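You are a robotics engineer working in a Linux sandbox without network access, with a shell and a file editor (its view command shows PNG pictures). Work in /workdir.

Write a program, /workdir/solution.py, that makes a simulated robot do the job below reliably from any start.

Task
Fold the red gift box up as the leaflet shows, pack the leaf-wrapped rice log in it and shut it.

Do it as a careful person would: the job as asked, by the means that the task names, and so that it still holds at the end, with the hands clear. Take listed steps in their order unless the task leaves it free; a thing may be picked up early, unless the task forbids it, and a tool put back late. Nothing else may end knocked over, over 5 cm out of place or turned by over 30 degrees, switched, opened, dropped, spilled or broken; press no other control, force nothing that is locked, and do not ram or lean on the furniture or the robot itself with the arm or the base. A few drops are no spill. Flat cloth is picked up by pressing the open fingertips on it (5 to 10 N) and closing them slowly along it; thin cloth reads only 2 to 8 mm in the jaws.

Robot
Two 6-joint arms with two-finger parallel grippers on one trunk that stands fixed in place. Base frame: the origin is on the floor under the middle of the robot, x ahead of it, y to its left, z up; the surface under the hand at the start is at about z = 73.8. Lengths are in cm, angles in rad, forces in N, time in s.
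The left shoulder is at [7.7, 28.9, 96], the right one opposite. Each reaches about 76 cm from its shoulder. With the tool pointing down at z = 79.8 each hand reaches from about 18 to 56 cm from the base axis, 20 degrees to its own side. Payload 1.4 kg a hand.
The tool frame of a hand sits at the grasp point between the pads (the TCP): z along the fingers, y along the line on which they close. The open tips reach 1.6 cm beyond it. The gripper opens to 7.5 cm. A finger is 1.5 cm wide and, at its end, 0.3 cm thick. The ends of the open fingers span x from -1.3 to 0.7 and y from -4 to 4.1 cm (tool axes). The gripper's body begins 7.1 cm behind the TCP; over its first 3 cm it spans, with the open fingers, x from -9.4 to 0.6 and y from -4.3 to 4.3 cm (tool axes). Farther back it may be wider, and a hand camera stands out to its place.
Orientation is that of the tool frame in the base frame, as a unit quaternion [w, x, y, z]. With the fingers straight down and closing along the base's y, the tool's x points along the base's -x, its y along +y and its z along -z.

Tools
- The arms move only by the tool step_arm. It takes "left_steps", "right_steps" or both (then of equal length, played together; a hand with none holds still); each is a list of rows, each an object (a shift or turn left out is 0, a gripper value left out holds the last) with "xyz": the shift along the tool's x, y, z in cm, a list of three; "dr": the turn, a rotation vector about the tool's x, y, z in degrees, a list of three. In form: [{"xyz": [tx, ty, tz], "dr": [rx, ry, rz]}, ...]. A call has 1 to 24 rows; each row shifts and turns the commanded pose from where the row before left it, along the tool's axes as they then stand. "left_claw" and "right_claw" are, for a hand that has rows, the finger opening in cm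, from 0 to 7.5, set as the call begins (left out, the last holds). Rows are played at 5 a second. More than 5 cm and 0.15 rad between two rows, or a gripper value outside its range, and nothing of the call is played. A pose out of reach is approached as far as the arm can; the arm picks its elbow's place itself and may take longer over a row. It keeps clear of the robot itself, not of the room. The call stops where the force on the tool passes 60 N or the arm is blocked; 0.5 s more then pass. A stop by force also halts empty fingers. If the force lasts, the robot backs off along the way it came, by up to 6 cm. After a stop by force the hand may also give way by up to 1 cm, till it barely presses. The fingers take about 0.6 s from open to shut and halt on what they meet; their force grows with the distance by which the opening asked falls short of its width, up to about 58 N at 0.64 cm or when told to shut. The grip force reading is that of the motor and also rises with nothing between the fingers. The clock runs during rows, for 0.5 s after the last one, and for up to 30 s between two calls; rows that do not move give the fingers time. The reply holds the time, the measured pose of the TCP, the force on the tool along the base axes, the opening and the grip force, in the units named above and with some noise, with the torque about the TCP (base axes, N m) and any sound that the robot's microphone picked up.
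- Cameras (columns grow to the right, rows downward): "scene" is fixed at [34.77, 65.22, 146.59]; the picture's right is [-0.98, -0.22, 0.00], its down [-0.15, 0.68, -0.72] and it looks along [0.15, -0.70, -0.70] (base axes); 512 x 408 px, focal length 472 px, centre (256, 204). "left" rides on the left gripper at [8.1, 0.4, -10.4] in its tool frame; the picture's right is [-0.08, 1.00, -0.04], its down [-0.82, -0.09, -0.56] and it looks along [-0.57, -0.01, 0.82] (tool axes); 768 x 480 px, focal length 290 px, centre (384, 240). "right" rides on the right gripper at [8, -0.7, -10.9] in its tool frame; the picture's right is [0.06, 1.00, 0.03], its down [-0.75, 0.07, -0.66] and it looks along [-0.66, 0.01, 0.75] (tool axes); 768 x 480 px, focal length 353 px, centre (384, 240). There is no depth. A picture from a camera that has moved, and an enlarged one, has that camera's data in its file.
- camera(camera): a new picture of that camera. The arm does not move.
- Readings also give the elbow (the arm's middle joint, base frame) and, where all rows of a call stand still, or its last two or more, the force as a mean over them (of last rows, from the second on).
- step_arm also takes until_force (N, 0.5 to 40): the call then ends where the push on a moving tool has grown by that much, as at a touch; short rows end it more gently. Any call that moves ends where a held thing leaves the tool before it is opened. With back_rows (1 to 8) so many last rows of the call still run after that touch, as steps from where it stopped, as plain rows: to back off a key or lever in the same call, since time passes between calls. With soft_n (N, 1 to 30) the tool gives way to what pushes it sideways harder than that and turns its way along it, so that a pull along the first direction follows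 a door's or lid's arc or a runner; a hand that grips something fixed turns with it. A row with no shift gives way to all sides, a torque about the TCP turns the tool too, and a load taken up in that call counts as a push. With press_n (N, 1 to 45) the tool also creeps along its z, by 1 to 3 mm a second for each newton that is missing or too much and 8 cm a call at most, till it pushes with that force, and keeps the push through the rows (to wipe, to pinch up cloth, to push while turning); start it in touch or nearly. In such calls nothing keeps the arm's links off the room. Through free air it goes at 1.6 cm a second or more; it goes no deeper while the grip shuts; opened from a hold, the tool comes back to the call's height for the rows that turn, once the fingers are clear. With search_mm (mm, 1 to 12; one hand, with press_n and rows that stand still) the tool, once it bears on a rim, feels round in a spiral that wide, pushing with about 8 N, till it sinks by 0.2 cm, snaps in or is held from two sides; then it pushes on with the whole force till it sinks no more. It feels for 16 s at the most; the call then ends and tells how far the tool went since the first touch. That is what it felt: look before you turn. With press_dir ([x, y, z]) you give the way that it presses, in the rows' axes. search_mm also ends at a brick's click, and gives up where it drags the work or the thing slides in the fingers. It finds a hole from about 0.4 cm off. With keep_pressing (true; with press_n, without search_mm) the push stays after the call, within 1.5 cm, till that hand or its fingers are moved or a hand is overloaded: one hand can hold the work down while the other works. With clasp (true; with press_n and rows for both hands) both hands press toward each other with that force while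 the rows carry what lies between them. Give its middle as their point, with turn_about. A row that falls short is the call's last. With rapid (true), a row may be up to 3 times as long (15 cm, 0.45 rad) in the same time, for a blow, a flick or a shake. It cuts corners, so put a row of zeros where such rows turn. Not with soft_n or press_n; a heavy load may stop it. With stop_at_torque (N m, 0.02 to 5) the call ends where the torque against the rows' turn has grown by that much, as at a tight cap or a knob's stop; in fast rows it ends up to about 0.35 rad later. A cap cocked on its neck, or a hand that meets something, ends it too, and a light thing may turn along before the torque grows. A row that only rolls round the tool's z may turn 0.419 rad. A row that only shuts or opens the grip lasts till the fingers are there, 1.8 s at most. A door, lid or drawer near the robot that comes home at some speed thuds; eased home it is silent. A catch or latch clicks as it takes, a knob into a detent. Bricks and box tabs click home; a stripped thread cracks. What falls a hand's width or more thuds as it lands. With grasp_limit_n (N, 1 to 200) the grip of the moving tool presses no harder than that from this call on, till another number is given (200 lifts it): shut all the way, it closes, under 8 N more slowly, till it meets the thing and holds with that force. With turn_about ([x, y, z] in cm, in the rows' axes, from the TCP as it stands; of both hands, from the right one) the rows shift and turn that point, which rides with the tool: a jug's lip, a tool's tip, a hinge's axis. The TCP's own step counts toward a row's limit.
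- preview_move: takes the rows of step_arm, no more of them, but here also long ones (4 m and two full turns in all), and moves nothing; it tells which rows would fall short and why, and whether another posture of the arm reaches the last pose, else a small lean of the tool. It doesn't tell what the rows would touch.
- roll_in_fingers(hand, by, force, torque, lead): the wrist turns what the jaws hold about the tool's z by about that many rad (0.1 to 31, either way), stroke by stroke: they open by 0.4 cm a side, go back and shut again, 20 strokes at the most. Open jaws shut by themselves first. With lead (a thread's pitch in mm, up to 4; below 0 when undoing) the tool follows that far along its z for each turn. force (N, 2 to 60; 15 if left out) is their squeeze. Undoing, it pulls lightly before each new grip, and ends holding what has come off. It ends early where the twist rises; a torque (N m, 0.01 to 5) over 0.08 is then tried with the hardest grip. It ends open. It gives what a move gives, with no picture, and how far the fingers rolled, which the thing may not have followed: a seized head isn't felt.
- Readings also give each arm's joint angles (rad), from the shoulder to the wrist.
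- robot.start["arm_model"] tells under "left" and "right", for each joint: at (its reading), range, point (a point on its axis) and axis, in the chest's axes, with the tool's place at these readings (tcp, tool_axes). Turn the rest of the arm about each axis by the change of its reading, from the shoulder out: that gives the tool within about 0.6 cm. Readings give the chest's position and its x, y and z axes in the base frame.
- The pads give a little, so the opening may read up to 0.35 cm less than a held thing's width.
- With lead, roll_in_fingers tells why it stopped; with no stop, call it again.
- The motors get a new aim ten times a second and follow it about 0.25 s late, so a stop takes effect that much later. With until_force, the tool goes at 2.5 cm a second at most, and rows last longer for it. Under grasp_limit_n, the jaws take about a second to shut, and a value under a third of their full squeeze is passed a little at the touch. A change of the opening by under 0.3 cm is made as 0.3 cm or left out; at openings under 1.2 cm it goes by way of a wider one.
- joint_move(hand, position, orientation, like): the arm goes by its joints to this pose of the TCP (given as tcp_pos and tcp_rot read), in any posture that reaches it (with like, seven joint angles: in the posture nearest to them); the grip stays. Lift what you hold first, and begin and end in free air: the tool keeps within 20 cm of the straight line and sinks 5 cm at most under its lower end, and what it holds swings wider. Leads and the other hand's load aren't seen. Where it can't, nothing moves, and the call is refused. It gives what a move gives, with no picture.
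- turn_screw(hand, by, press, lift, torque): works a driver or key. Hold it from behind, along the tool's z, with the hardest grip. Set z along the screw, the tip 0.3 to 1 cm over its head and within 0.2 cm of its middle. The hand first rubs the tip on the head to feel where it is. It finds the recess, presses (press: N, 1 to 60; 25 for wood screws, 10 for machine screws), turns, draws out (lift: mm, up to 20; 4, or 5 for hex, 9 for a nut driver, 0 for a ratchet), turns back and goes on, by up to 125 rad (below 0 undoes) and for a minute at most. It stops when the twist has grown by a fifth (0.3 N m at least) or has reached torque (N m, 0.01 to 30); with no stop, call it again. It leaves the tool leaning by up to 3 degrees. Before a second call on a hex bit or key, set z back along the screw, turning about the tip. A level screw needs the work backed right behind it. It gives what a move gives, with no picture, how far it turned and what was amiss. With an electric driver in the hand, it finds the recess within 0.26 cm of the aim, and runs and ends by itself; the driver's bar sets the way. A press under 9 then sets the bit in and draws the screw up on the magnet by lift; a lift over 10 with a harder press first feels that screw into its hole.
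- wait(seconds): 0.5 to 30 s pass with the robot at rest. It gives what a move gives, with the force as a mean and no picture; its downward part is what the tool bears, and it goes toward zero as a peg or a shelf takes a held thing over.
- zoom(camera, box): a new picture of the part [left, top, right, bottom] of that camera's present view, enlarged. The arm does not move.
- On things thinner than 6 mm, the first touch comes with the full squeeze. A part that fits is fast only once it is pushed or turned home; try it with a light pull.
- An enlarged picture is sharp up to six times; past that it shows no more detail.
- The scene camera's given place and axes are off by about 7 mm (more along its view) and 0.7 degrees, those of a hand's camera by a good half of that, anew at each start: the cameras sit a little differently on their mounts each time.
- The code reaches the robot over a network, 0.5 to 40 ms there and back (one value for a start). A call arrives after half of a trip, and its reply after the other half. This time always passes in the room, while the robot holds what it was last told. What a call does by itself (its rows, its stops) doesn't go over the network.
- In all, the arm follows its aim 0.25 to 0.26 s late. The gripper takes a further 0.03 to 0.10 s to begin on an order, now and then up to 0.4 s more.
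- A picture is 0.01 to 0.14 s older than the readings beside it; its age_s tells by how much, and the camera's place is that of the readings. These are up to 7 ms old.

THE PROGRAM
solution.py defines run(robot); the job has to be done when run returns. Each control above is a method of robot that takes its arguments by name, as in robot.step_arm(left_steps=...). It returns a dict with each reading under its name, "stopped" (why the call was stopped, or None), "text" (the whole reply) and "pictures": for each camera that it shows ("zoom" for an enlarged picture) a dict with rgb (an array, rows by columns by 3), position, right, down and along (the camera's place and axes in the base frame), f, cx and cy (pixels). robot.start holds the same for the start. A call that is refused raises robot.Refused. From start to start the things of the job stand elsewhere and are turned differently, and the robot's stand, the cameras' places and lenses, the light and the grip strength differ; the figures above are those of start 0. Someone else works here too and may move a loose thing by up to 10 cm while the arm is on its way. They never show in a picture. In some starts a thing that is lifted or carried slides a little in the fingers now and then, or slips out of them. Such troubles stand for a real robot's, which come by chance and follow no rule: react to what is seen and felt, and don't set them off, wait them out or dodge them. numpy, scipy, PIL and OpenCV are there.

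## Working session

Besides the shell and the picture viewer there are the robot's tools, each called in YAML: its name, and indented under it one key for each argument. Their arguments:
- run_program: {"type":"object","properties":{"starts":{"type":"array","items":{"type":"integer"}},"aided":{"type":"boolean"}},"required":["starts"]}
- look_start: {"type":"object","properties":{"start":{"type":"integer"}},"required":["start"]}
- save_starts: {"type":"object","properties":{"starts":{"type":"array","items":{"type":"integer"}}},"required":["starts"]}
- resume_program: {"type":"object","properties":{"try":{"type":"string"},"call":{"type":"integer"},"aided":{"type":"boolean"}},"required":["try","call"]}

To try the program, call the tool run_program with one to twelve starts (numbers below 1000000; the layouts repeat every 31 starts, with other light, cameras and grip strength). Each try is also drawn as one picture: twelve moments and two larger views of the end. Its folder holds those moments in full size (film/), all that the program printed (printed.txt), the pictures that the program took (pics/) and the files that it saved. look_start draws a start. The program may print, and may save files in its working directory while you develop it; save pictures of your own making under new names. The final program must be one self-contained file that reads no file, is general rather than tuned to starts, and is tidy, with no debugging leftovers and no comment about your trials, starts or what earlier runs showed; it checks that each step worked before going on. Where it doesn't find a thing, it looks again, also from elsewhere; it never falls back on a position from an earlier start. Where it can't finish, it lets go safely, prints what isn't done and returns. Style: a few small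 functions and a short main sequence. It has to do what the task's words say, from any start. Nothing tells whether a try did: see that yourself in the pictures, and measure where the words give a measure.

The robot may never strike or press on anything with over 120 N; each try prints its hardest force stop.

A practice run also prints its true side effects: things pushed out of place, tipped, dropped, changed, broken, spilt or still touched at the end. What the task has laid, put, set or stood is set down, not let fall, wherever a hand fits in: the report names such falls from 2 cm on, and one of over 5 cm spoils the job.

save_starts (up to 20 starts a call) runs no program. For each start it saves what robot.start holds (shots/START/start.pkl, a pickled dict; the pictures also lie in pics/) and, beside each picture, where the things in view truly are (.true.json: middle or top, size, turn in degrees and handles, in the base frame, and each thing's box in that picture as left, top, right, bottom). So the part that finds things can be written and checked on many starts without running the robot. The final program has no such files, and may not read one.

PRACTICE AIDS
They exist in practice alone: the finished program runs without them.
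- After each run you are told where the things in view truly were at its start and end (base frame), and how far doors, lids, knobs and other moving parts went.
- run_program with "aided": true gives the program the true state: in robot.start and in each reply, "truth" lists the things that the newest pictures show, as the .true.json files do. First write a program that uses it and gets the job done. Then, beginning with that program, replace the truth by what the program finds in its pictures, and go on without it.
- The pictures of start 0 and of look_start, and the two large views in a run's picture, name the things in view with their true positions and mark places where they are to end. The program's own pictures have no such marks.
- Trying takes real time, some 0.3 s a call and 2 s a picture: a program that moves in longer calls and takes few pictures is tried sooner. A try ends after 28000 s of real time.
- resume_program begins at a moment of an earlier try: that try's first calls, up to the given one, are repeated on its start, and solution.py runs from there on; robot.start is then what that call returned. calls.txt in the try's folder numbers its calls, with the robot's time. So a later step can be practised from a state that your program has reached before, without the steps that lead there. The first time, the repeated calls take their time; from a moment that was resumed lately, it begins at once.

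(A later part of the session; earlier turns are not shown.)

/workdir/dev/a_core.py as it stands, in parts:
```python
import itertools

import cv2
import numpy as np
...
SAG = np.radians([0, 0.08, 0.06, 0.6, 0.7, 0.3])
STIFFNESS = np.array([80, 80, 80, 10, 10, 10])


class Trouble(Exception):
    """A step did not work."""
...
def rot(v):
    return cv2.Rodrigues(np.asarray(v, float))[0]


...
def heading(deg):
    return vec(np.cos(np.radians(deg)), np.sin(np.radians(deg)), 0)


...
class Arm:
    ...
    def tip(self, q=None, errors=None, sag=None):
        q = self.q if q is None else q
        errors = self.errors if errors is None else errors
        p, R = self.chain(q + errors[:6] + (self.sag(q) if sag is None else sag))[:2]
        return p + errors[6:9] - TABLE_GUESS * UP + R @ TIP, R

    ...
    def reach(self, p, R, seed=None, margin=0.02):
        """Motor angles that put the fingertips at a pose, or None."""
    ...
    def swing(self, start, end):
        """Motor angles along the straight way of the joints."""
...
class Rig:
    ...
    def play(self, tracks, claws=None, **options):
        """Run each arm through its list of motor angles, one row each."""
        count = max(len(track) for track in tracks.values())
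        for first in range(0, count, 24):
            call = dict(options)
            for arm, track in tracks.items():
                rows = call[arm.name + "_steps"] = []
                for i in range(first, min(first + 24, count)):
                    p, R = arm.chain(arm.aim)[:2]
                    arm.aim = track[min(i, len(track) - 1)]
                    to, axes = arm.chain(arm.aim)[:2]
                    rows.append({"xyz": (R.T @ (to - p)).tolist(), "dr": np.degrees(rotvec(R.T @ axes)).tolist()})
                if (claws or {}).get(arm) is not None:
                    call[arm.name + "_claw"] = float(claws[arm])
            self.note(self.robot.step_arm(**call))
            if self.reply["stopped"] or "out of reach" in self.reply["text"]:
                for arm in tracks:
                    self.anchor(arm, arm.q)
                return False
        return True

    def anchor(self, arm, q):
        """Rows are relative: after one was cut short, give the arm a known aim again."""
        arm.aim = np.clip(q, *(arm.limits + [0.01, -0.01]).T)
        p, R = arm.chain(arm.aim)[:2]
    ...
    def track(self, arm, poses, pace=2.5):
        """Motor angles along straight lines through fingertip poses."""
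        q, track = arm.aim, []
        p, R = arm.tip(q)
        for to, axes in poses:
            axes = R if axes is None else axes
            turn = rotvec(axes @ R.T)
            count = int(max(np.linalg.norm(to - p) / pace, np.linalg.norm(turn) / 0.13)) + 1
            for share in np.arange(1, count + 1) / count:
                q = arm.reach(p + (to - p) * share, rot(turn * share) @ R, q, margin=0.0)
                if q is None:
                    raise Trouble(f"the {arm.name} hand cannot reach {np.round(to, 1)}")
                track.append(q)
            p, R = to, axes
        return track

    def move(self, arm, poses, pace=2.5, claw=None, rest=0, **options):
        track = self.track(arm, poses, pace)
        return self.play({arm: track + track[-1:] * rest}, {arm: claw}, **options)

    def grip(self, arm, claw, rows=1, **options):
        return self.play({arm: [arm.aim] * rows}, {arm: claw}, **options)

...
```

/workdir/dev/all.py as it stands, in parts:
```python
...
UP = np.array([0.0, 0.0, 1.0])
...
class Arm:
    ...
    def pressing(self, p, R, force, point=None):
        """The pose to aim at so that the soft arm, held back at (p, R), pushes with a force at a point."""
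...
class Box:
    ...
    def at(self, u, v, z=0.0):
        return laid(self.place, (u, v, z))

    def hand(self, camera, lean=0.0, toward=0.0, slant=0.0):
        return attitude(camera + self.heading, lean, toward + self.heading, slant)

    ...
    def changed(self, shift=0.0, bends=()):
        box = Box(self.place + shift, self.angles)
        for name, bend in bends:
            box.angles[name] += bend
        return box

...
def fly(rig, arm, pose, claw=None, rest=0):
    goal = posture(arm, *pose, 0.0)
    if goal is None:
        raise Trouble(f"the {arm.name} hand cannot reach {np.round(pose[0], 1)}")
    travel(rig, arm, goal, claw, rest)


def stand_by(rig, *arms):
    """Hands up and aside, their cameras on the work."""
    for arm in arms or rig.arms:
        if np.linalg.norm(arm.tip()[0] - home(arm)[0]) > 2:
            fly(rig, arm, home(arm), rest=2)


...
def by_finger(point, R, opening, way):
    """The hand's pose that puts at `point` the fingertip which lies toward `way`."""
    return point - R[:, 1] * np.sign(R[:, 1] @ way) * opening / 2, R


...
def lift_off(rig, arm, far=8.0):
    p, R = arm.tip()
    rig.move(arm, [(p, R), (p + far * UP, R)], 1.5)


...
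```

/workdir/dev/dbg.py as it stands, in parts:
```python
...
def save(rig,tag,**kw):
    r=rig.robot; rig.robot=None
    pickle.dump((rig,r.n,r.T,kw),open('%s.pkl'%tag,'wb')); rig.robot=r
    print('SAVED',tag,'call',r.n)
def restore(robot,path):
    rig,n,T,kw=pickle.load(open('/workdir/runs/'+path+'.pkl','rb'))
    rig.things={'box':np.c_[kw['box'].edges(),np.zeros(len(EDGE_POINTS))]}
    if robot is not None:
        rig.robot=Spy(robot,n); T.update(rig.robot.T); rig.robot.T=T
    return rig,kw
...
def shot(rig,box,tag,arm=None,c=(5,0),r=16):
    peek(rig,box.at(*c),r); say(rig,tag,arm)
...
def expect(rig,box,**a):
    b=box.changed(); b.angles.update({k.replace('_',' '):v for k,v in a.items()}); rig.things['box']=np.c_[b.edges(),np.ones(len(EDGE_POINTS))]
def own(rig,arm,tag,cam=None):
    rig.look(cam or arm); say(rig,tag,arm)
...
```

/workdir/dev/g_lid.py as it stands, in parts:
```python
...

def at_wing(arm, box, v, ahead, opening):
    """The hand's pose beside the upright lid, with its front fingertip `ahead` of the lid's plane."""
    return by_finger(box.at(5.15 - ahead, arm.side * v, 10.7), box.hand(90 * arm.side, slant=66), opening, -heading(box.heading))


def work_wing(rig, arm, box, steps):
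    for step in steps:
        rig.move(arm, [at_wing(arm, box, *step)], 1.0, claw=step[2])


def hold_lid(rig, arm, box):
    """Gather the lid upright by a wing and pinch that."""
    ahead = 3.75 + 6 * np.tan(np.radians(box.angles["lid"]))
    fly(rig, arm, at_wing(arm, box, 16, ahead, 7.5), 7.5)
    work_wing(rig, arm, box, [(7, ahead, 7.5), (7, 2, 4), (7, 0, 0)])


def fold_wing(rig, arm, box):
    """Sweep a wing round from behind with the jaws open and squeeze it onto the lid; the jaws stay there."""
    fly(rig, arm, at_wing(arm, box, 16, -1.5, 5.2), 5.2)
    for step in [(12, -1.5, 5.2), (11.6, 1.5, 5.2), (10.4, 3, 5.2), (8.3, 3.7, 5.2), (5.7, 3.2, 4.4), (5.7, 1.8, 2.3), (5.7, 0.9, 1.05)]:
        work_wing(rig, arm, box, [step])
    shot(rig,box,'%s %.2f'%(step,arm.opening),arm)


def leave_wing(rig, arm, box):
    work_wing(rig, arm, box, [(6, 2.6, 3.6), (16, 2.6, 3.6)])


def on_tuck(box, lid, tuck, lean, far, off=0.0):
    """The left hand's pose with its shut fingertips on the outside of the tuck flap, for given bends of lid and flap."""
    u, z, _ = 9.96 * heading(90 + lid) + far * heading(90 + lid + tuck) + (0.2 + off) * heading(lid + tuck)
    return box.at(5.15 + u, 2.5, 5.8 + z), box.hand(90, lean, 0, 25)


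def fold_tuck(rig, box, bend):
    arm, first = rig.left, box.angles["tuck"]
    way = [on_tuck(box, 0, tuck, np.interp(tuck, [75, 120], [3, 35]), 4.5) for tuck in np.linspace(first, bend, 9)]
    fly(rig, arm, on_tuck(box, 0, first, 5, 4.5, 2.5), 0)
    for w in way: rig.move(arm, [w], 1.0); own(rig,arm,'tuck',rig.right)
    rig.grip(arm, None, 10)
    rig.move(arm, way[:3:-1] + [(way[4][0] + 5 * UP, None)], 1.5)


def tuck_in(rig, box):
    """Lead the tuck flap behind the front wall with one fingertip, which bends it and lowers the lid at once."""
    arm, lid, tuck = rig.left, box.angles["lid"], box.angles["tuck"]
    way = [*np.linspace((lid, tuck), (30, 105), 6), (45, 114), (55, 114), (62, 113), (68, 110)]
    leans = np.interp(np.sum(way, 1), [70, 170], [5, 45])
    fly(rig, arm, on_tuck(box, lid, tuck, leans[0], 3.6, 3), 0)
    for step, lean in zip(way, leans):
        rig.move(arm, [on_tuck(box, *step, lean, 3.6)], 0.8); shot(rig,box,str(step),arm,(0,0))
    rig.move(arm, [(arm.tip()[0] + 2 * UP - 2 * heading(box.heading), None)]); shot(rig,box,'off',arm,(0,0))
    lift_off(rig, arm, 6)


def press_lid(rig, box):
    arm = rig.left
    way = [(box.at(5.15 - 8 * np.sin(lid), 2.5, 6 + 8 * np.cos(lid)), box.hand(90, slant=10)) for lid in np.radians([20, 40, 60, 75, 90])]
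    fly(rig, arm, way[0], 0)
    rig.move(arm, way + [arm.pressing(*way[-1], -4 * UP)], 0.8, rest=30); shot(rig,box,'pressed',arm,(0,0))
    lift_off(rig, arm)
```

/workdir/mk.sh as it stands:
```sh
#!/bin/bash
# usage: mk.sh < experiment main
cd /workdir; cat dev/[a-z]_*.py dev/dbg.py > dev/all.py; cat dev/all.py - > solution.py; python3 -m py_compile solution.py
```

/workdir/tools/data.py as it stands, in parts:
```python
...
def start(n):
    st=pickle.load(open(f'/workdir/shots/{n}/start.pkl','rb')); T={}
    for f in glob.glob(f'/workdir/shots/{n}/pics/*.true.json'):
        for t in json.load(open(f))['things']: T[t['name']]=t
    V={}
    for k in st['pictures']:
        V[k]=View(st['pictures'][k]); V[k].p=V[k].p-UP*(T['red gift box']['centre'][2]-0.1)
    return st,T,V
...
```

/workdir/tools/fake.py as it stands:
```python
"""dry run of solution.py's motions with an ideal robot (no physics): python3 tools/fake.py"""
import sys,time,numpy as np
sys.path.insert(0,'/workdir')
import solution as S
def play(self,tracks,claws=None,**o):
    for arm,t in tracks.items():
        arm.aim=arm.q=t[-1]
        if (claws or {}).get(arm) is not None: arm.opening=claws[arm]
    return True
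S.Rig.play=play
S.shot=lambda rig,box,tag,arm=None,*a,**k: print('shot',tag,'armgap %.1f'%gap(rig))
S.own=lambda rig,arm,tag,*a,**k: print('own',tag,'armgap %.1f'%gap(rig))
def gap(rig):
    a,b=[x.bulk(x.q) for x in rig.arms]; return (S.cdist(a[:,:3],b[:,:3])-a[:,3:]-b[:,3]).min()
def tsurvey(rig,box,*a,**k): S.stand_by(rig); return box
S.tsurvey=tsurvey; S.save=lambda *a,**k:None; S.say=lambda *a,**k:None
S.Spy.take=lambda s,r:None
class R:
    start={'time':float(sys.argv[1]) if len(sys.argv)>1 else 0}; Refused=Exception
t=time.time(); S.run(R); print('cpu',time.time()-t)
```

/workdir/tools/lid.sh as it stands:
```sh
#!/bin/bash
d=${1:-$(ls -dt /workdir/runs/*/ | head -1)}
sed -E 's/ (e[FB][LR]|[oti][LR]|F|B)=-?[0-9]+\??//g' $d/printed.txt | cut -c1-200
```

View /workdir/runs/057_start0/film.png

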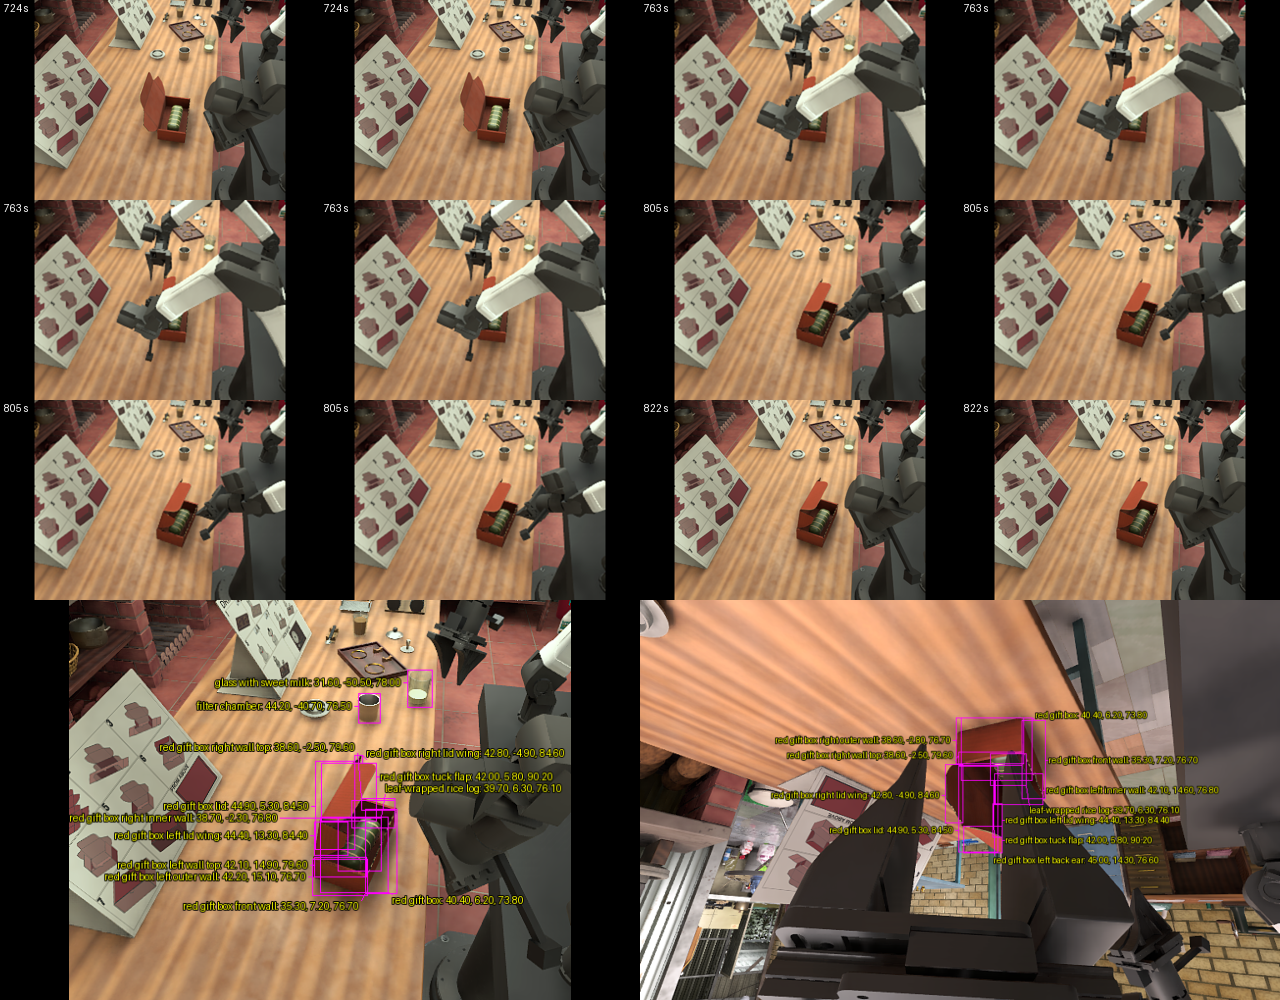

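```bash
cd /workdir && python3 - <<'E'
s=open('dev/a_core.py').read()
s=s.replace("import itertools\n","import itertools\nimport re\n")
s=s.replace("STIFFNESS = np.array([80, 80, 80, 10, 10, 10])\n","STIFFNESS = np.array([80, 80, 80, 10, 10, 10])\nFRICTION_LAG = np.array([6, 8, 10, 10, 6, 7]) / 1000\n")
s=s.replace('''            if self.reply["stopped"] or "out of reach" in self.reply["text"]:
                for arm in tracks:
                    self.anchor(arm, arm.q)
                return False
        return True

    def anchor(self, arm, q):
        """Rows are relative: after one was cut short, give the arm a known aim again."""
        arm.aim = np.clip(q, *(arm.limits + [0.01, -0.01]).T)''','''            why = self.reply["stopped"] or ""
            if why or "out of reach" in self.reply["text"]:
                for arm in self.arms:
                    if arm in tracks or arm.name in why:
                        self.anchor(arm)
                slip = re.search(r"row (\\d+).*left the tool", why)
                rest = slip and {arm: track[first + int(slip[1]) - 1:] or track[-1:] for arm, track in tracks.items()}
                return slip and self.play({arm: arm.swing(arm.aim, t[0]) + t[1:] for arm, t in rest.items()}, claws, **options)
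        return True

    def anchor(self, arm):
        """Rows are relative: after one was cut short, give the arm a known aim again."""
        arm.aim = np.clip(arm.q, *(arm.limits + [0.01, -0.01]).T)''')
s=s.replace('''        """Motor angles along straight lines through fingertip poses."""
        q, track = arm.aim, []
        p, R = arm.tip(q)''','''        """Motor angles along straight lines through fingertip poses, each joint leading by what friction holds it back."""
        q, track = arm.q, [arm.aim]
        p, R = arm.tip(arm.aim)''')
s=s.replace('''                q = arm.reach(p + (to - p) * share, rot(turn * share) @ R, q, margin=0.0)
                if q is None:
                    raise Trouble(f"the {arm.name} hand cannot reach {np.round(to, 1)}")
                track.append(q)
            p, R = to, axes
        return track
''','''                before, q = q, arm.reach(p + (to - p) * share, rot(turn * share) @ R, q, margin=-0.02)
                if q is None:
                    raise Trouble(f"the {arm.name} hand cannot reach {np.round(to, 1)}")
                track += arm.swing(track[-1], np.clip(q + FRICTION_LAG * np.tanh((q - before) / 0.005), *arm.limits.T))
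            p, R = to, axes
        return track[1:]
''')
open('dev/a_core.py','w').write(s)
s=open('dev/g_lid.py').read()
a=s.index('def at_wing'); b=s.index('def on_tuck')
s=s[:a]+'''def at_wing(arm, box, v, ahead, opening, bend=0.0):
    """The hand's pose beside the upright lid, with its front fingertip `ahead` of the lid's plane."""
    R = box.hand((90 + bend) * arm.side, slant=64)
    return by_finger(box.at(5.1 - ahead, arm.side * v, 10.7), R, opening, -heading(box.heading))


def lid_ahead(box):
    return 5 * np.tan(np.radians(box.angles["lid"]))


def hold_lid(rig, arm, box):
    """Gather the lid upright by a wing and pinch that."""
    ahead = 3.75 + lid_ahead(box)
    fly(rig, arm, at_wing(arm, box, 16, ahead, 7.5), 7.5)
    for step in ((7.5, ahead, 7.5), (8.5, 2, 4), (9.3, 0, 0)):
        rig.move(arm, [at_wing(arm, box, *step)], 1.0, claw=step[2], grasp_limit_n=25)


def twist_wing(rig, arm, box, bend):
    """Turn the pinched wing about its crease, and let go of it where it rests."""
    def pose(angle, far=1.0):
        v, ahead, _ = far * heading(angle)
        return at_wing(arm, box, 8.27 + v, ahead, 0, angle)

    rig.move(arm, [pose(angle) for angle in np.linspace(0, bend, 8)], rest=6); shot(rig,box,'twist',arm)
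    rig.move(arm, [pose(0.8 * bend), pose(0.6 * bend)])
    rig.grip(arm, 3, grasp_limit_n=200)
    rig.move(arm, [pose(0.6 * bend, 7.5)], 1.5)


def squeeze_wings(rig, box, gap):
    """Both hands at once push the wings in with open jaws and squeeze them onto the lid."""
    def pose(arm, v, ahead, opening):
        return at_wing(arm, box, v, ahead + lid_ahead(box), opening)

    for arm in rig.arms:
        fly(rig, arm, pose(arm, 15, 3.4, 5.4), 5.4)
    for step in ((9, 3.4, 5.4), (5.9, 3.1, 4.4), (5.9, 1.8, 2.3), (5.9, gap - 0.2, gap), (6, 3, 4.4), (15, 3, 4.4)):
        rig.play({arm: rig.track(arm, [pose(arm, *step)], 1.0) for arm in rig.arms}, dict.fromkeys(rig.arms, step[2]))
        if step[2] == gap:
            rig.grip(rig.left, None, 20)
        own(rig,rig.left,str(step))


'''+s[b:]
open('dev/g_lid.py','w').write(s)
E
cat > /tmp/main.py <<'E'
@guarded
def run(robot):
    rig,kw=restore(robot,'055_start0/l'); box=kw['box']; L,Rt=rig.arms
    hold_lid(rig,Rt,box); shot(rig,box,'held',Rt); expect(rig,box,lid=0)
    fold_tuck(rig,box,112); expect(rig,box,lid=0,tuck=60); stand_by(rig,L)
    twist_wing(rig,Rt,box,120)
    box=tsurvey(rig,box.changed(0,[('tuck',47)]),['lid','tuck','right wing'])
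    hold_lid(rig,L,box); twist_wing(rig,L,box,120)
    box=tsurvey(rig,box,['lid','tuck','left wing'])
    squeeze_wings(rig,box,1.05)
    box=tsurvey(rig,box,['lid','tuck','left wing','right wing'],'w')
    save(rig,'w',box=box,centre=kw['centre'])
    tuck_in(rig,box); expect(rig,box,lid=60,tuck=105)
    press_lid(rig,box)
    box=tsurvey(rig,box,['lid','tuck'],'z')
E
sed -i "s/    for w in way: rig.move(arm, \[w\], 1.0); own(rig,arm,'tuck',rig.right)/    rig.move(arm, way, 1.0); own(rig,arm,'tuck',rig.right)/" dev/g_lid.py
./mk.sh < /tmp/main.py && python3 tools/fake.py
```

```text
shot held armgap 36.6
own tuck armgap 11.6
shot twist armgap 14.2
shot twist armgap 21.3
own (9, 3.4, 5.4) armgap 17.0
own (5.9, 3.1, 4.4) armgap 10.7
own (5.9, 1.8, 2.3) armgap 11.5
own (5.9, 0.8500000000000001, 1.05) armgap 10.8
own (6, 3, 4.4) armgap 11.6
own (15, 3, 4.4) armgap 30.0
shot [-28.3  60.2] armgap 30.7
shot [-16.64  69.16] armgap 29.1
shot [-4.98 78.12] armgap 27.7
shot [ 6.68 87.08] armgap 26.1
shot [18.34 96.04] armgap 25.3
shot [ 30. 105.] armgap 25.3
shot (45, 114) armgap 25.2
shot (55, 114) armgap 25.6
shot (62, 113) armgap 25.9
shot (68, 110) armgap 26.1
shot off armgap 25.6
shot pressed armgap 25.2
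cpu 0.2910025119781494
```

resume_program:
  try: "055_start0"
  call: 465
  aided: true

```text
start 0: the program ran to its end; ended at 762 s after 21 calls; force stops 0; side effects: none; picture: runs/058_start0/film.png
truly, at the start (base frame, cm): red gift box middle [42.1, 5.6, 73.9], turned -86.0 degrees; leaf-wrapped rice log middle [56.2, -11.8, 76.0], turned -72.0 degrees; red gift box inside top [42.5, 5.6, 74.0], turned -86.0 degrees; red gift box left front ear middle [33.7, 16.1, 73.9], turned to -0.0 degrees (shut 90.0, open 0.0); red gift box front wall middle [34.2, 5.1, 73.9], turned to -0.0 degrees (shut 90.0, open 0.0); red gift box right inner wall middle [43.2, -12.4, 73.9], turned to -0.0 degrees (shut 90.0, open 0.0); red gift box right wall top middle [43.1, -9.4, 73.9], turned to -0.0 degrees (shut 90.0, open 0.0); red gift box left outer wall middle [41.4, 17.5, 73.9], turned to -0.0 degrees (shut 90.0, open 0.0); red gift box right front ear middle [35.1, -5.9, 73.9], turned to -0.0 degrees (shut 90.0, open 0.0); red gift box left wall top middle [41.2, 20.6, 73.9], turned to -0.0 degrees (shut 90.0, open 0.0); red gift box right outer wall middle [42.9, -6.3, 73.9], turned to -0.0 degrees (shut 90.0, open 0.0); red gift box left inner wall middle [41.0, 23.6, 73.9], turned to -0.0 degrees (shut 90.0, open 0.0); red gift box left back ear middle [49.2, 17.1, 73.9], turned to -0.0 degrees (shut 90.0, open 0.0); red gift box back wall middle [50.1, 6.1, 73.9], turned to -0.0 degrees (shut 90.0, open 0.0); red gift box right back ear middle [50.6, -5.0, 73.9], turned to -0.0 degrees (shut 90.0, open 0.0); filter chamber middle [44.2, -40.7, 76.5], turned -90.0 degrees
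truly, at the end (base frame, cm): red gift box middle [49.7, 6.2, 73.9], turned -134.0 degrees; leaf-wrapped rice log middle [48.6, 6.7, 76.1], turned -44.0 degrees; filter chamber middle [44.2, -40.7, 76.5], turned -90.0 degrees; glass with sweet milk middle [31.6, -50.5, 78.0], turned -86.0 degrees; red gift box right lid wing middle [46.1, -4.4, 84.8], turned to 30.8 degrees (shut 90.0, open 0.0); red gift box front wall middle [46.0, 9.8, 76.7], turned to 89.4 degrees (shut 90.0, open 0.0); red gift box right wall top middle [43.5, -0.2, 79.6], turned to 87.8 degrees (shut 90.0, open 0.0); red gift box left front ear middle [53.8, 14.6, 76.6], turned to 89.4 degrees (shut 90.0, open 0.0); red gift box right outer wall middle [43.3, -0.3, 76.7], turned to 89.5 degrees (shut 90.0, open 0.0); red gift box tuck flap middle [53.1, 2.9, 91.0], turned to 59.3 degrees (shut 90.0, open 0.0); red gift box left wall top middle [55.9, 12.6, 79.6], turned to 86.6 degrees (shut 90.0, open 0.0); red gift box right inner wall middle [43.7, 0.0, 76.8], turned to 91.5 degrees (shut 90.0, open 0.0); red gift box left inner wall middle [55.7, 12.3, 76.8], turned to 92.6 degrees (shut 90.0, open 0.0); red gift box left outer wall middle [56.0, 12.7, 76.7], turned to 89.5 degrees (shut 90.0, open 0.0); red gift box lid middle [53.9, 2.1, 84.5], turned to -10.0 degrees (shut 90.0, open 0.0); red gift box left lid wing middle [61.1, 9.5, 84.6], turned to -0.5 degrees (shut 90.0, open 0.0)
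truly, parts that move: red gift box left front ear turns from 90 (shut) to 0 (open) degrees: -0 at the start, -0 to 89.4 on the way, 89.4 at the end; red gift box front wall turns from 90 (shut) to 0 (open) degrees: -0 at the start, -0 to 89.4 on the way, 89.4 at the end; red gift box right inner wall turns from 90 (shut) to 0 (open) degrees: -0 at the start, -0 to 91.5 on the way, 91.5 at the end; red gift box right wall top turns from 90 (shut) to 0 (open) degrees: -0 at the start, -0 to 87.8 on the way, 87.8 at the end; red gift box left outer wall turns from 90 (shut) to 0 (open) degrees: -0 at the start, -0 to 89.5 on the way, 89.5 at the end; red gift box right front ear turns from 90 (shut) to 0 (open) degrees: -0 at the start, -0 to 89.4 on the way, 89.4 at the end; red gift box left wall top turns from 90 (shut) to 0 (open) degrees: -0 at the start, -0 to 86.6 on the way, 86.6 at the end; red gift box right outer wall turns from 90 (shut) to 0 (open) degrees: -0 at the start, -0 to 89.5 on the way, 89.5 at the end
#470 held tip [47.72 -5.02 11.  ] aim [47.8  -5.19 10.92] F [ 7. -0. -0.] box [42.2, 4.8, 73.9] 2 t0 F=89 B=91 lid=-2 tuck=13 eFL=89? eFR=89 eBL=90? eBR=90 oL=90 tL=87 iL=93 oR=90 tR=88 iR=92
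#473 tuck tip [43.52  6.42 15.19] aim [42.84  6.54 14.38] F [ 3. -2.  3.] box [42.1, 4.8, 73.9] 2 t0 F=89 B=91 lid=-2 tuck=107 eFL=89? eFR=89 eBL=90? eBR=90 oL=90 tL=87 iL=93 oR=90 tR=88 iR=92
#479 twist tip [46.76 -3.63 11.19] aim [46.59 -3.32 10.65] F [-1. -3.  1.] box [49.6, 6.2, 73.8] -44 t0 F=89 B=90 tuck=59 eFL=89 eFR=89 eBL=90? eBR=90? oL=90 tL=87 iL=93 oR=90 tR=88 iR=92 wR=74
#486 [49.9   5.46] -43.8 box [49.7, 6.2, 73.9] -44 t0 F=89 B=90? lid=-10 tuck=59 eFL=89 eFR=89 eBL=90? eBR=90? oL=90 tL=87 iL=93 oR=90 tR=88 iR=92 wR=31
TROUBLE the left hand cannot reach [65.3 12.9 10.7] [('run', 1289), ('hold_lid', 1131), ('fly', 775)]
```

```bash
cd /workdir && tools/lid.sh | head -19
```

```text
#470 held tip [47.72 -5.02 11.  ] aim [47.8  -5.19 10.92] F [ 7. -0. -0.] box [42.2, 4.8, 73.9] 2 t0 lid=-2 tuck=13
#473 tuck tip [43.52  6.42 15.19] aim [42.84  6.54 14.38] F [ 3. -2.  3.] box [42.1, 4.8, 73.9] 2 t0 lid=-2 tuck=107
#479 twist tip [46.76 -3.63 11.19] aim [46.59 -3.32 10.65] F [-1. -3.  1.] box [49.6, 6.2, 73.8] -44 t0 tuck=59 wR=74
#486 [49.9   5.46] -43.8 box [49.7, 6.2, 73.9] -44 t0 lid=-10 tuck=59 wR=31
TROUBLE the left hand cannot reach [65.3 12.9 10.7] [('run', 1289), ('hold_lid', 1131), ('fly', 775)]
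```

```bash
cd /workdir && python3 - <<'E'
s=open('dev/g_lid.py').read()
a=s.index('def at_wing'); b=s.index('def on_tuck')
s=s[:a]+'''def at_wing(arm, box, v, ahead, opening):
    """The hand's pose beside the upright lid, with its front fingertip `ahead` of the lid's plane."""
    return by_finger(box.at(5.1 - ahead, arm.side * v, 10.7), box.hand(90 * arm.side, slant=64), opening, -heading(box.heading))


def work_wing(rig, arm, box, steps):
    for step in steps:
        rig.move(arm, [at_wing(arm, box, *step)], 1.0, claw=step[2], grasp_limit_n=200)


def hold_wing(rig, arm, box):
    """Gather the lid upright by a flat wing and pinch that."""
    ahead = 3.75 + 6 * np.tan(np.radians(box.angles["lid"]))
    fly(rig, arm, at_wing(arm, box, 16, ahead, 7.5), 7.5)
    work_wing(rig, arm, box, [(7.5, ahead, 7.5), (7.5, 2, 4), (7.5, 0, 0)])


def hold_tuck(rig, arm, box):
    """Pinch the tuck flap and stand the lid upright with it."""
    def pose(lid, far):
        u, z, _ = 9.96 * heading(90 + lid) + far * heading(90 + lid + box.angles["tuck"])
        return box.at(5.1 + u, 2 * arm.side, 5.8 + z), box.hand(90 * arm.side, lid + box.angles["tuck"])

    fly(rig, arm, pose(box.angles["lid"], 8), 4)
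    rig.move(arm, [pose(box.angles["lid"], 1.5)], 1.5)
    rig.grip(arm, 0, grasp_limit_n=30)
    rig.move(arm, [pose(0, 1.5)])


def draw_back(rig, arm, opening, far):
    rig.grip(arm, opening, grasp_limit_n=200)
    p, R = arm.tip()
    rig.move(arm, [(p - far * R[:, 2], R)], 1.5)


def fold_wing(rig, arm, box, gap):
    """Sweep a wing round from behind with the jaws open and squeeze it toward the lid."""
    holder = rig.arms[arm is rig.left]
    hold_tuck(rig, holder, box)
    fly(rig, arm, at_wing(arm, box, 16, -1.5, 5.2), 5.2)
    for step in [(12, -1.5, 5.2), (11.6, 1.5, 5.2), (10.4, 3, 5.2), (8.3, 3.6, 5.2), (5.9, 3.1, 4.4), (5.9, 1.8, 2.3), (5.9, gap - 0.1, gap)]:
        work_wing(rig, arm, box, [step])
    rig.grip(arm, None, 20); own(rig,arm,'wing %.2f'%arm.opening,holder)
    work_wing(rig, arm, box, [(6, 2.8, 4), (16, 2.8, 4)])
    draw_back(rig, holder, 4, 6.5)


'''+s[b:]
open('dev/g_lid.py','w').write(s)
E
cat > /tmp/main.py <<'E'
@guarded
def run(robot):
    rig,kw=restore(robot,'055_start0/l'); box=kw['box']; L,Rt=rig.arms
    hold_wing(rig,Rt,box); shot(rig,box,'held',Rt); expect(rig,box,lid=0)
    fold_tuck(rig,box,115); expect(rig,box,lid=0,tuck=60); draw_back(rig,Rt,5,9)
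    box=tsurvey(rig,box.changed(0,[('tuck',47),('lid',18)]),['lid','tuck'])
    for arm in rig.arms:
        fold_wing(rig,arm,box,1.05)
        box=tsurvey(rig,box,['lid','tuck',arm.name+' wing'],'w')
    save(rig,'w',box=box,centre=kw['centre'])
    tuck_in(rig,box); expect(rig,box,lid=60,tuck=105)
    press_lid(rig,box)
    box=tsurvey(rig,box,['lid','tuck'],'z')
E
./mk.sh < /tmp/main.py && python3 tools/fake.py | head -5
```

```text
shot held armgap 35.0
own tuck armgap 10.1
own wing 1.05 armgap 4.1
own wing 1.05 armgap 4.0
shot [-10.3  60.2] armgap 28.5
```

resume_program:
  try: "055_start0"
  call: 465
  aided: true

```text
start 0: the program ran to its end; ended at 854 s after 96 calls; force stops 0; side effects: none; picture: runs/059_start0/film.png
truly, at the start (base frame, cm): red gift box middle [42.1, 5.6, 73.9], turned -86.0 degrees; leaf-wrapped rice log middle [56.2, -11.8, 76.0], turned -72.0 degrees; red gift box inside top [42.5, 5.6, 74.0], turned -86.0 degrees; red gift box left front ear middle [33.7, 16.1, 73.9], turned to -0.0 degrees (shut 90.0, open 0.0); red gift box front wall middle [34.2, 5.1, 73.9], turned to -0.0 degrees (shut 90.0, open 0.0); red gift box right inner wall middle [43.2, -12.4, 73.9], turned to -0.0 degrees (shut 90.0, open 0.0); red gift box right wall top middle [43.1, -9.4, 73.9], turned to -0.0 degrees (shut 90.0, open 0.0); red gift box left outer wall middle [41.4, 17.5, 73.9], turned to -0.0 degrees (shut 90.0, open 0.0); red gift box right front ear middle [35.1, -5.9, 73.9], turned to -0.0 degrees (shut 90.0, open 0.0); red gift box left wall top middle [41.2, 20.6, 73.9], turned to -0.0 degrees (shut 90.0, open 0.0); red gift box right outer wall middle [42.9, -6.3, 73.9], turned to -0.0 degrees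 (shut 90.0, open 0.0); red gift box left inner wall middle [41.0, 23.6, 73.9], turned to -0.0 degrees (shut 90.0, open 0.0); red gift box left back ear middle [49.2, 17.1, 73.9], turned to -0.0 degrees (shut 90.0, open 0.0); red gift box back wall middle [50.1, 6.1, 73.9], turned to -0.0 degrees (shut 90.0, open 0.0); red gift box right back ear middle [50.6, -5.0, 73.9], turned to -0.0 degrees (shut 90.0, open 0.0); filter chamber middle [44.2, -40.7, 76.5], turned -90.0 degrees
truly, at the end (base frame, cm): red gift box middle [40.8, 5.2, 73.8], turned -90.0 degrees; leaf-wrapped rice log middle [40.8, 5.0, 76.1], turned -3.0 degrees; red gift box left lid wing middle [43.6, 13.2, 84.5], turned to 96.2 degrees (shut 90.0, open 0.0); red gift box left wall top middle [40.8, 14.1, 79.6], turned to 86.6 degrees (shut 90.0, open 0.0); red gift box left outer wall middle [40.8, 14.3, 76.7], turned to 89.5 degrees (shut 90.0, open 0.0); red gift box left inner wall middle [40.8, 13.8, 76.8], turned to 92.6 degrees (shut 90.0, open 0.0); red gift box tuck flap middle [42.8, 5.2, 90.2], turned to 70.6 degrees (shut 90.0, open 0.0); filter chamber middle [44.2, -40.7, 76.5], turned -90.0 degrees; glass with sweet milk middle [31.6, -50.5, 78.0], turned -86.0 degrees; red gift box front wall middle [35.6, 5.2, 76.7], turned to 89.4 degrees (shut 90.0, open 0.0); red gift box right lid wing middle [43.4, -2.9, 84.5], turned to 96.0 degrees (shut 90.0, open 0.0); red gift box right wall top middle [40.7, -3.7, 79.6], turned to 87.8 degrees (shut 90.0, open 0.0); red gift box right front ear middle [37.8, -3.7, 76.6], turned to 89.4 degrees (shut 90.0, open 0.0); red gift box lid middle [45.6, 5.1, 84.5], turned to 4.8 degrees (shut 90.0, open 0.0); red gift box right outer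 wall middle [40.7, -3.9, 76.7], turned to 89.5 degrees (shut 90.0, open 0.0); red gift box right inner wall middle [40.7, -3.4, 76.8], turned to 91.5 degrees (shut 90.0, open 0.0)
truly, parts that move: red gift box left front ear turns from 90 (shut) to 0 (open) degrees: -0 at the start, -0 to 89.4 on the way, 89.4 at the end; red gift box front wall turns from 90 (shut) to 0 (open) degrees: -0 at the start, -0 to 89.6 on the way, 89.4 at the end; red gift box right inner wall turns from 90 (shut) to 0 (open) degrees: -0 at the start, -0 to 91.5 on the way, 91.5 at the end; red gift box right wall top turns from 90 (shut) to 0 (open) degrees: -0 at the start, -0 to 87.8 on the way, 87.8 at the end; red gift box left outer wall turns from 90 (shut) to 0 (open) degrees: -0 at the start, -0 to 89.5 on the way, 89.5 at the end; red gift box right front ear turns from 90 (shut) to 0 (open) degrees: -0 at the start, -0 to 89.4 on the way, 89.4 at the end; red gift box left wall top turns from 90 (shut) to 0 (open) degrees: -0 at the start, -0 to 86.6 on the way, 86.6 at the end; red gift box right outer wall turns from 90 (shut) to 0 (open) degrees: -0 at the start, -0 to 89.5 on the way, 89.5 at the end
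R=90 tR=88 iR=92 wL=98 wR=96
#533 [ 0.32 68.36] tip [42.97  6.48 17.49] aim [42.69  6.66 17.31] F [ 3. -2.  2.] box [40.8, 5.2, 73.8] -1 t0 F=90 B=91 tuck=68 eFL=89? eFR=89 eBL=90? eBR=90? oL=90 tL=87 iL=93 oR=90 tR=88 iR=92 wL=98 wR=96
#535 [ 7.74 77.52] tip [41.28  6.52 16.4 ] aim [41.12  6.71 16.21] F [ 3. -2.  2.] box [40.8, 5.2, 73.8] -1 t0 F=90 B=91 lid=8 tuck=77 eFL=89? eFR=89 eBL=90? eBR=90? oL=90 tL=87 iL=93 oR=90 tR=88 iR=92 wL=98 wR=96
#537 [15.16 86.68] tip [40.09  6.49 15.22] aim [39.86  6.73 14.92] F [ 6. -3.  2.] box [40.8, 5.2, 73.8] -1 t0 F=90 B=91 lid=15 tuck=87 eFL=89? eFR=89 eBL=90? eBR=90? oL=90 tL=87 iL=93 oR=90 tR=88 iR=92 wL=98 wR=96
#539 [22.58 95.84] tip [39.27  6.49 13.86] aim [38.95  6.75 13.52] F [ 3. -0.  3.] box [40.8, 5.2, 73.8] -1 t0 F=90 B=91 lid=22 tuck=98 eFL=89? eFR=89 eBL=90? eBR=90? oL=90 tL=87 iL=93 oR=90 tR=88 iR=92 wL=98 wR=96
#541 [ 30. 105.] tip [38.57  6.51 12.51] aim [38.36  6.77 12.05] F [ 3. -2.  2.] box [40.8, 5.2, 73.8] -1 t0 F=90 B=91 lid=31 tuck=106 eFL=89? eFR=89 eBL=90? eBR=90? oL=90 tL=87 iL=93 oR=90 tR=88 iR=92 wL=98 wR=96
#543 (45, 114) tip [37.57  6.53  9.9 ] aim [37.38  6.93  9.16] F [0. 0. 4.] box [40.8, 5.2, 73.8] -1 t0 F=90 B=91 lid=40 tuck=116 eFL=89? eFR=89 eBL=90? eBR=90? oL=90 tL=87 iL=93 oR=90 tR=88 iR=92 wL=96 wR=96
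#545 (55, 114) tip [36.74  6.96  7.72] aim [36.84  6.97  7.66] F [3. 0. 5.] box [40.8, 5.2, 73.8] -1 t0 F=90 B=91 lid=10 tuck=64 eFL=89? eFR=89 eBL=90? eBR=90? oL=90 tL=87 iL=93 oR=90 tR=88 iR=92 wL=96 wR=96
#547 (62, 113) tip [36.52  6.97  6.76] aim [36.59  7.    6.57] F [-1.  4.  4.] box [40.8, 5.2, 73.8] -1 t0 F=90 B=91 lid=10 tuck=64 eFL=89? eFR=89 eBL=90? eBR=90? oL=90 tL=87 iL=93 oR=90 tR=88 iR=92 wL=96 wR=96
#549 (68, 110) tip [36.45  6.93  5.98] aim [36.48  6.91  5.68] F [ 2. -1.  3.] box [40.8, 5.2, 73.8] -1 t0 F=90 B=91 lid=10 tuck=64 eFL=89? eFR=89 eBL=90? eBR=90? oL=90 tL=87 iL=93 oR=90 tR=88 iR=92 wL=96 wR=96
#551 off tip [34.18  7.29  7.74] aim [34.07  7.25  7.8 ] F [ 3. -2. -3.] box [40.8, 5.2, 73.8] 0 t0 F=89 B=91 lid=10 tuck=64 eFL=89? eFR=89 eBL=90? eBR=90? oL=90 tL=87 iL=93 oR=90 tR=88 iR=92 wL=96 wR=96
#556 pressed tip [37.09  7.15  5.2 ] aim [36.75  7.65  4.66] F [-2. -1.  3.] box [40.8, 5.2, 73.8] 0 t0 F=89 B=89 lid=9 tuck=119 eFL=89? eFR=89 eBL=90? eBR=90? oL=90 tL=87 iL=93 oR=90 tR=88 iR=92 wL=96 wR=96
#561 [40.91  4.24] 0.1 box [40.8, 5.2, 73.8] 0 t0 F=89 B=89? lid=5 tuck=71 eFL=89? eFR=89 eBL=90? eBR=90? oL=90 tL=87 iL=93 oR=90 tR=88 iR=92 wL=96 wR=96
```

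```bash
cd /workdir && tools/lid.sh | head -11
```

```text
#470 held tip [47.75 -3.2  10.87] aim [47.01 -3.28 10.34] F [ 2. -1.  0.] box [42.2, 5.0, 73.8] 2 t0 tuck=13
#473 tuck tip [43.52  6.39 14.98] aim [42.92  6.54 14.16] F [ 2. -1.  2.] box [42.2, 5.0, 73.8] 2 t0 tuck=110
#482 [41.93  4.23] -0.2 box [41.7, 5.2, 73.8] -1 t0 lid=-10 tuck=61
#496 wing 1.06 tip [46.28 10.19 10.47] aim [47.04  9.97 10.87] F [-1.  0. -1.] box [41.0, 5.1, 73.9] -1 t0 lid=-2 tuck=62 wL=168
#505 [41.21  3.97] -0.1 box [41.0, 5.0, 73.8] -1 t0 lid=-8 tuck=61 wL=98
#519 wing 1.03 tip [45.66 -2.02 10.53] aim [46.27 -1.81 10.8 ] F [-1. -1.  1.] box [40.8, 5.2, 73.9] -1 t0 tuck=59 wL=98 wR=166
#528 [41.01  4.3 ] -0.1 box [40.8, 5.2, 73.8] -1 t0 lid=-7 tuck=59 wL=98 wR=96
SAVED w call 528
#531 [-7.1 59.2] tip [44.55  6.5  18.07] aim [44.56  6.65 18.12] F [ 4. -2.  1.] box [40.8, 5.2, 73.8] -1 t0 lid=-7 tuck=62 wL=98 wR=96
#533 [ 0.32 68.36] tip [42.97  6.48 17.49] aim [42.69  6.66 17.31] F [ 3. -2.  2.] box [40.8, 5.2, 73.8] -1 t0 tuck=68 wL=98 wR=96
#535 [ 7.74 77.52] tip [41.28  6.52 16.4 ] aim [41.12  6.71 16.21] F [ 3. -2.  2.] box [40.8, 5.2, 73.8] -1 t0 lid=8 tuck=77 wL=98 wR=96
```

```bash
cd /workdir && python3 - <<'E'
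s=open('dev/g_lid.py').read()
a=s.index('def tuck_in')
s=s[:a]+'''def shut_lid(rig, box, bend):
    """Straddle the tuck flap's crease: one fingertip keeps the flap bent in while the other lowers the lid."""
    arm, back = rig.left, heading(box.heading)

    def lid_point(lid, far):
        u, z, _ = far * heading(90 + lid) + 0.1 * heading(lid)
        return box.at(5.1 + u, 2.5, 5.8 + z)

    def straddle(lid, tuck, off=0.0):
        p, R = on_tuck(box, lid, tuck, max(lid + tuck / 2 - 90, 3), 3.3, off)
        normal = np.cross(heading(box.heading + 90), lid_point(lid, 1) - lid_point(lid, 0))
        opening = np.clip(abs((lid_point(lid, 0) - p) @ normal / (R[:, 1] @ normal)), 3.5, 4.5)
        return by_finger(p, R, opening, -back), opening

    first = box.angles["lid"], box.angles["tuck"]
    fly(rig, arm, *straddle(*first, 3))
    for step in [*np.linspace(first, (max(first[0] + 8, 35), bend - 4), 6), (56, bend), (62, bend), (68, 108)]:
        pose, opening = straddle(*step)
        rig.move(arm, [pose], 0.8, claw=opening); own(rig,arm,'%s %.1f'%(step,opening))
    for lid, lean in ((69, 15), (74, -5), (83, -12), (90, -12)):
        pose = by_finger(lid_point(lid, 6.8), box.hand(90, lean, 0, 25), opening, back)
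        rig.move(arm, [pose], 0.8); own(rig,arm,str(lid))
    rig.move(arm, [arm.pressing(*pose, -3 * UP)], 0.8, rest=40); shot(rig,box,'pressed',arm,(0,0))
    lift_off(rig, arm)
'''
open('dev/g_lid.py','w').write(s)
E
cat > /tmp/main.py <<'E'
@guarded
def run(robot):
    rig,kw=restore(robot,'059_start0/w'); box=kw['box']; L,Rt=rig.arms
    shut_lid(rig,box,112); expect(rig,box,lid=90,tuck=90)
    box=tsurvey(rig,box,['lid','tuck'],'z')
    if robot.start['time']>0:
        rig.robot.wait(seconds=30); shot(rig,box,'later',None,(0,0),11)
E
./mk.sh < /tmp/main.py && python3 tools/fake.py | tail -15
```

```text
own [-7.1 59.2] 3.5 armgap 28.9
own [ 1.32 68.96] 3.5 armgap 28.0
own [ 9.74 78.72] 3.5 armgap 27.4
own [18.16 88.48] 3.5 armgap 27.0
own [26.58 98.24] 3.7 armgap 27.1
own [ 35. 108.] 3.8 armgap 27.3
own (56, 112) 3.9 armgap 26.5
own (62, 112) 3.9 armgap 26.3
own (68, 108) 4.1 armgap 26.3
own 69 armgap 27.1
own 74 armgap 28.1
own 83 armgap 28.8
own 90 armgap 29.0
shot pressed armgap 29.6
cpu 0.05984854698181152
```

resume_program:
  try: "059_start0"
  call: 528
  aided: true

```text
start 0: the program ran to its end; ended at 884 s after 37 calls; force stops 0; side effects: none; picture: runs/060_start0/film.png
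truly, at the start (base frame, cm): red gift box middle [42.1, 5.6, 73.9], turned -86.0 degrees; leaf-wrapped rice log middle [56.2, -11.8, 76.0], turned -72.0 degrees; red gift box inside top [42.5, 5.6, 74.0], turned -86.0 degrees; red gift box left front ear middle [33.7, 16.1, 73.9], turned to -0.0 degrees (shut 90.0, open 0.0); red gift box front wall middle [34.2, 5.1, 73.9], turned to -0.0 degrees (shut 90.0, open 0.0); red gift box right inner wall middle [43.2, -12.4, 73.9], turned to -0.0 degrees (shut 90.0, open 0.0); red gift box right wall top middle [43.1, -9.4, 73.9], turned to -0.0 degrees (shut 90.0, open 0.0); red gift box left outer wall middle [41.4, 17.5, 73.9], turned to -0.0 degrees (shut 90.0, open 0.0); red gift box right front ear middle [35.1, -5.9, 73.9], turned to -0.0 degrees (shut 90.0, open 0.0); red gift box left wall top middle [41.2, 20.6, 73.9], turned to -0.0 degrees (shut 90.0, open 0.0); red gift box right outer wall middle [42.9, -6.3, 73.9], turned to -0.0 degrees (shut 90.0, open 0.0); red gift box left inner wall middle [41.0, 23.6, 73.9], turned to -0.0 degrees (shut 90.0, open 0.0); red gift box left back ear middle [49.2, 17.1, 73.9], turned to -0.0 degrees (shut 90.0, open 0.0); red gift box back wall middle [50.1, 6.1, 73.9], turned to -0.0 degrees (shut 90.0, open 0.0); red gift box right back ear middle [50.6, -5.0, 73.9], turned to -0.0 degrees (shut 90.0, open 0.0); filter chamber middle [44.2, -40.7, 76.5], turned -90.0 degrees
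truly, at the end (base frame, cm): red gift box middle [41.0, 5.2, 73.8], turned -91.0 degrees; leaf-wrapped rice log middle [41.0, 5.0, 76.1], turned -4.0 degrees; red gift box left lid wing middle [40.7, 13.2, 80.7], turned to 97.6 degrees (shut 90.0, open 0.0); red gift box left wall top middle [41.2, 14.1, 79.6], turned to 86.6 degrees (shut 90.0, open 0.0); red gift box tuck flap middle [35.3, 5.3, 84.5], turned to 49.7 degrees (shut 90.0, open 0.0); red gift box left outer wall middle [41.2, 14.3, 76.7], turned to 89.5 degrees (shut 90.0, open 0.0); filter chamber middle [44.2, -40.7, 76.5], turned -90.0 degrees; red gift box lid middle [41.8, 5.2, 82.4], turned to 54.5 degrees (shut 90.0, open 0.0); glass with sweet milk middle [31.6, -50.5, 78.0], turned -86.0 degrees; red gift box front wall middle [35.9, 5.3, 76.7], turned to 90.9 degrees (shut 90.0, open 0.0); red gift box right lid wing middle [40.4, -2.8, 80.7], turned to 96.1 degrees (shut 90.0, open 0.0); red gift box right wall top middle [40.8, -3.7, 79.6], turned to 87.8 degrees (shut 90.0, open 0.0); red gift box right outer wall middle [40.8, -3.9, 76.7], turned to 89.5 degrees (shut 90.0, open 0.0); red gift box back wall middle [46.0, 5.1, 76.7], turned to 91.2 degrees (shut 90.0, open 0.0); filter plate middle [58.7, -40.3, 74.8], turned -34.0 degrees
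truly, parts that move: red gift box left front ear turns from 90 (shut) to 0 (open) degrees: -0 at the start, -0 to 89.5 on the way, 89.5 at the end; red gift box front wall turns from 90 (shut) to 0 (open) degrees: -0 at the start, -0 to 91.4 on the way, 90.9 at the end; red gift box right inner wall turns from 90 (shut) to 0 (open) degrees: -0 at the start, -0 to 91.5 on the way, 91.5 at the end; red gift box right wall top turns from 90 (shut) to 0 (open) degrees: -0 at the start, -0 to 87.8 on the way, 87.8 at the end; red gift box left outer wall turns from 90 (shut) to 0 (open) degrees: -0 at the start, -0 to 89.5 on the way, 89.5 at the end; red gift box right front ear turns from 90 (shut) to 0 (open) degrees: -0 at the start, -0 to 89.5 on the way, 89.5 at the end; red gift box left wall top turns from 90 (shut) to 0 (open) degrees: -0 at the start, -0 to 86.6 on the way, 86.6 at the end; red gift box right outer wall turns from 90 (shut) to 0 (open) degrees: -0 at the start, -0 to 89.5 on the way, 89.5 at the end
B=91 lid=21 tuck=85 eFL=89? eFR=89 eBL=90? eBR=90? oL=90 tL=87 iL=93 oR=90 tR=88 iR=92 wL=98 wR=96
#539 [26.58 98.24] 3.7 tip [40.53  6.55 13.17] aim [40.57  6.76 12.91] F [ 2. -1.  4.] box [40.8, 5.2, 73.8] -1 t0 F=90 B=91 lid=30 tuck=97 eFL=89? eFR=89 eBL=90? eBR=90? oL=90 tL=87 iL=93 oR=90 tR=88 iR=92 wL=98 wR=96
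#541 [ 35. 108.] 3.8 tip [39.62  6.4  11.58] aim [40.04  6.82 11.12] F [1. 0. 4.] box [40.8, 5.2, 73.8] -1 t0 F=90 B=91 lid=40 tuck=101 eFL=89? eFR=89 eBL=90? eBR=90? oL=90 tL=87 iL=93 oR=90 tR=88 iR=92 wL=98 wR=96
#543 (56, 112) 3.9 tip [38.13  6.51  8.92] aim [38.68  6.75  8.99] F [ 4. -4.  1.] box [40.9, 5.2, 73.9] -1 t0 F=90 B=91 lid=62 tuck=99 eFL=89 eFR=89 eBL=90? eBR=90? oL=90 tL=87 iL=93 oR=90 tR=88 iR=92 wL=98 wR=96
#545 (62, 112) 3.9 tip [37.8   6.53  7.95] aim [38.34  6.83  7.96] F [-0. -1.  2.] box [40.9, 5.2, 73.9] -1 t0 F=91 B=91 lid=68 tuck=96 eFL=90? eFR=90 eBL=90? eBR=90? oL=90 tL=87 iL=93 oR=90 tR=88 iR=92 wL=98 wR=96
#547 (68, 108) 4.1 tip [37.56  6.53  7.11] aim [37.94  6.92  6.91] F [-0. -0.  1.] box [41.0, 5.2, 73.8] -1 t0 F=91 B=91 lid=74 tuck=92 eFL=90? eFR=90 eBL=90? eBR=90? oL=90 tL=87 iL=93 oR=90 tR=88 iR=92 wL=98 wR=96
#549 69 tip [37.57  6.58  7.98] aim [37.92  6.88  7.71] F [-2.  1.  1.] box [41.0, 5.2, 73.8] -1 t0 F=91 B=91 lid=71 tuck=76 eFL=90? eFR=90 eBL=90? eBR=90? oL=90 tL=87 iL=93 oR=90 tR=88 iR=92 wL=98 wR=96
#551 74 tip [37.51  6.51  8.26] aim [37.69  6.89  7.91] F [-7.  2.  1.] box [41.0, 5.2, 73.8] -1 t0 F=91 B=91 lid=75 tuck=61 eFL=90? eFR=90 eBL=90? eBR=90? oL=90 tL=87 iL=93 oR=90 tR=88 iR=92 wL=98 wR=96
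#553 83 tip [37.36  6.48  7.43] aim [37.49  6.89  7.12] F [-4.  2.  1.] box [41.0, 5.2, 73.8] -1 t0 F=91 B=91 lid=84 tuck=61 eFL=90? eFR=90 eBL=90? eBR=90? oL=90 tL=87 iL=93 oR=90 tR=88 iR=92 wL=98 wR=96
#555 90 tip [37.29  6.4   6.91] aim [37.09  6.85  5.96] F [0. 0. 5.] box [41.0, 5.2, 73.8] -1 t0 F=91 B=91 lid=87 tuck=55 eFL=90? eFR=90 eBL=90? eBR=90? oL=90 tL=87 iL=93 oR=90 tR=88 iR=92 wL=98 wR=96
#558 pressed tip [37.3   6.49  6.78] aim [36.8   7.62  5.1 ] F [ 0. -2.  8.] box [41.0, 5.2, 73.8] -1 t0 F=91 B=91 lid=87 tuck=50 eFL=90? eFR=90 eBL=90? eBR=90? oL=90 tL=87 iL=93 oR=90 tR=88 iR=92 wL=98 wR=96
#563 [41.09  4.28] -0.8 box [41.0, 5.2, 73.8] -1 t0 F=91 B=91 lid=54 tuck=50 eFL=90? eFR=90 eBL=90? eBR=90? oL=90 tL=87 iL=93? oR=90 tR=88 iR=92 wL=98 wR=96
#565 later box [41.0, 5.2, 73.8] -1 t0 F=91 B=91 lid=54 tuck=50 eFL=90? eFR=90 eBL=90? eBR=90? oL=90 tL=87 iL=93? oR=90 tR=88 iR=92 wL=98 wR=96
```

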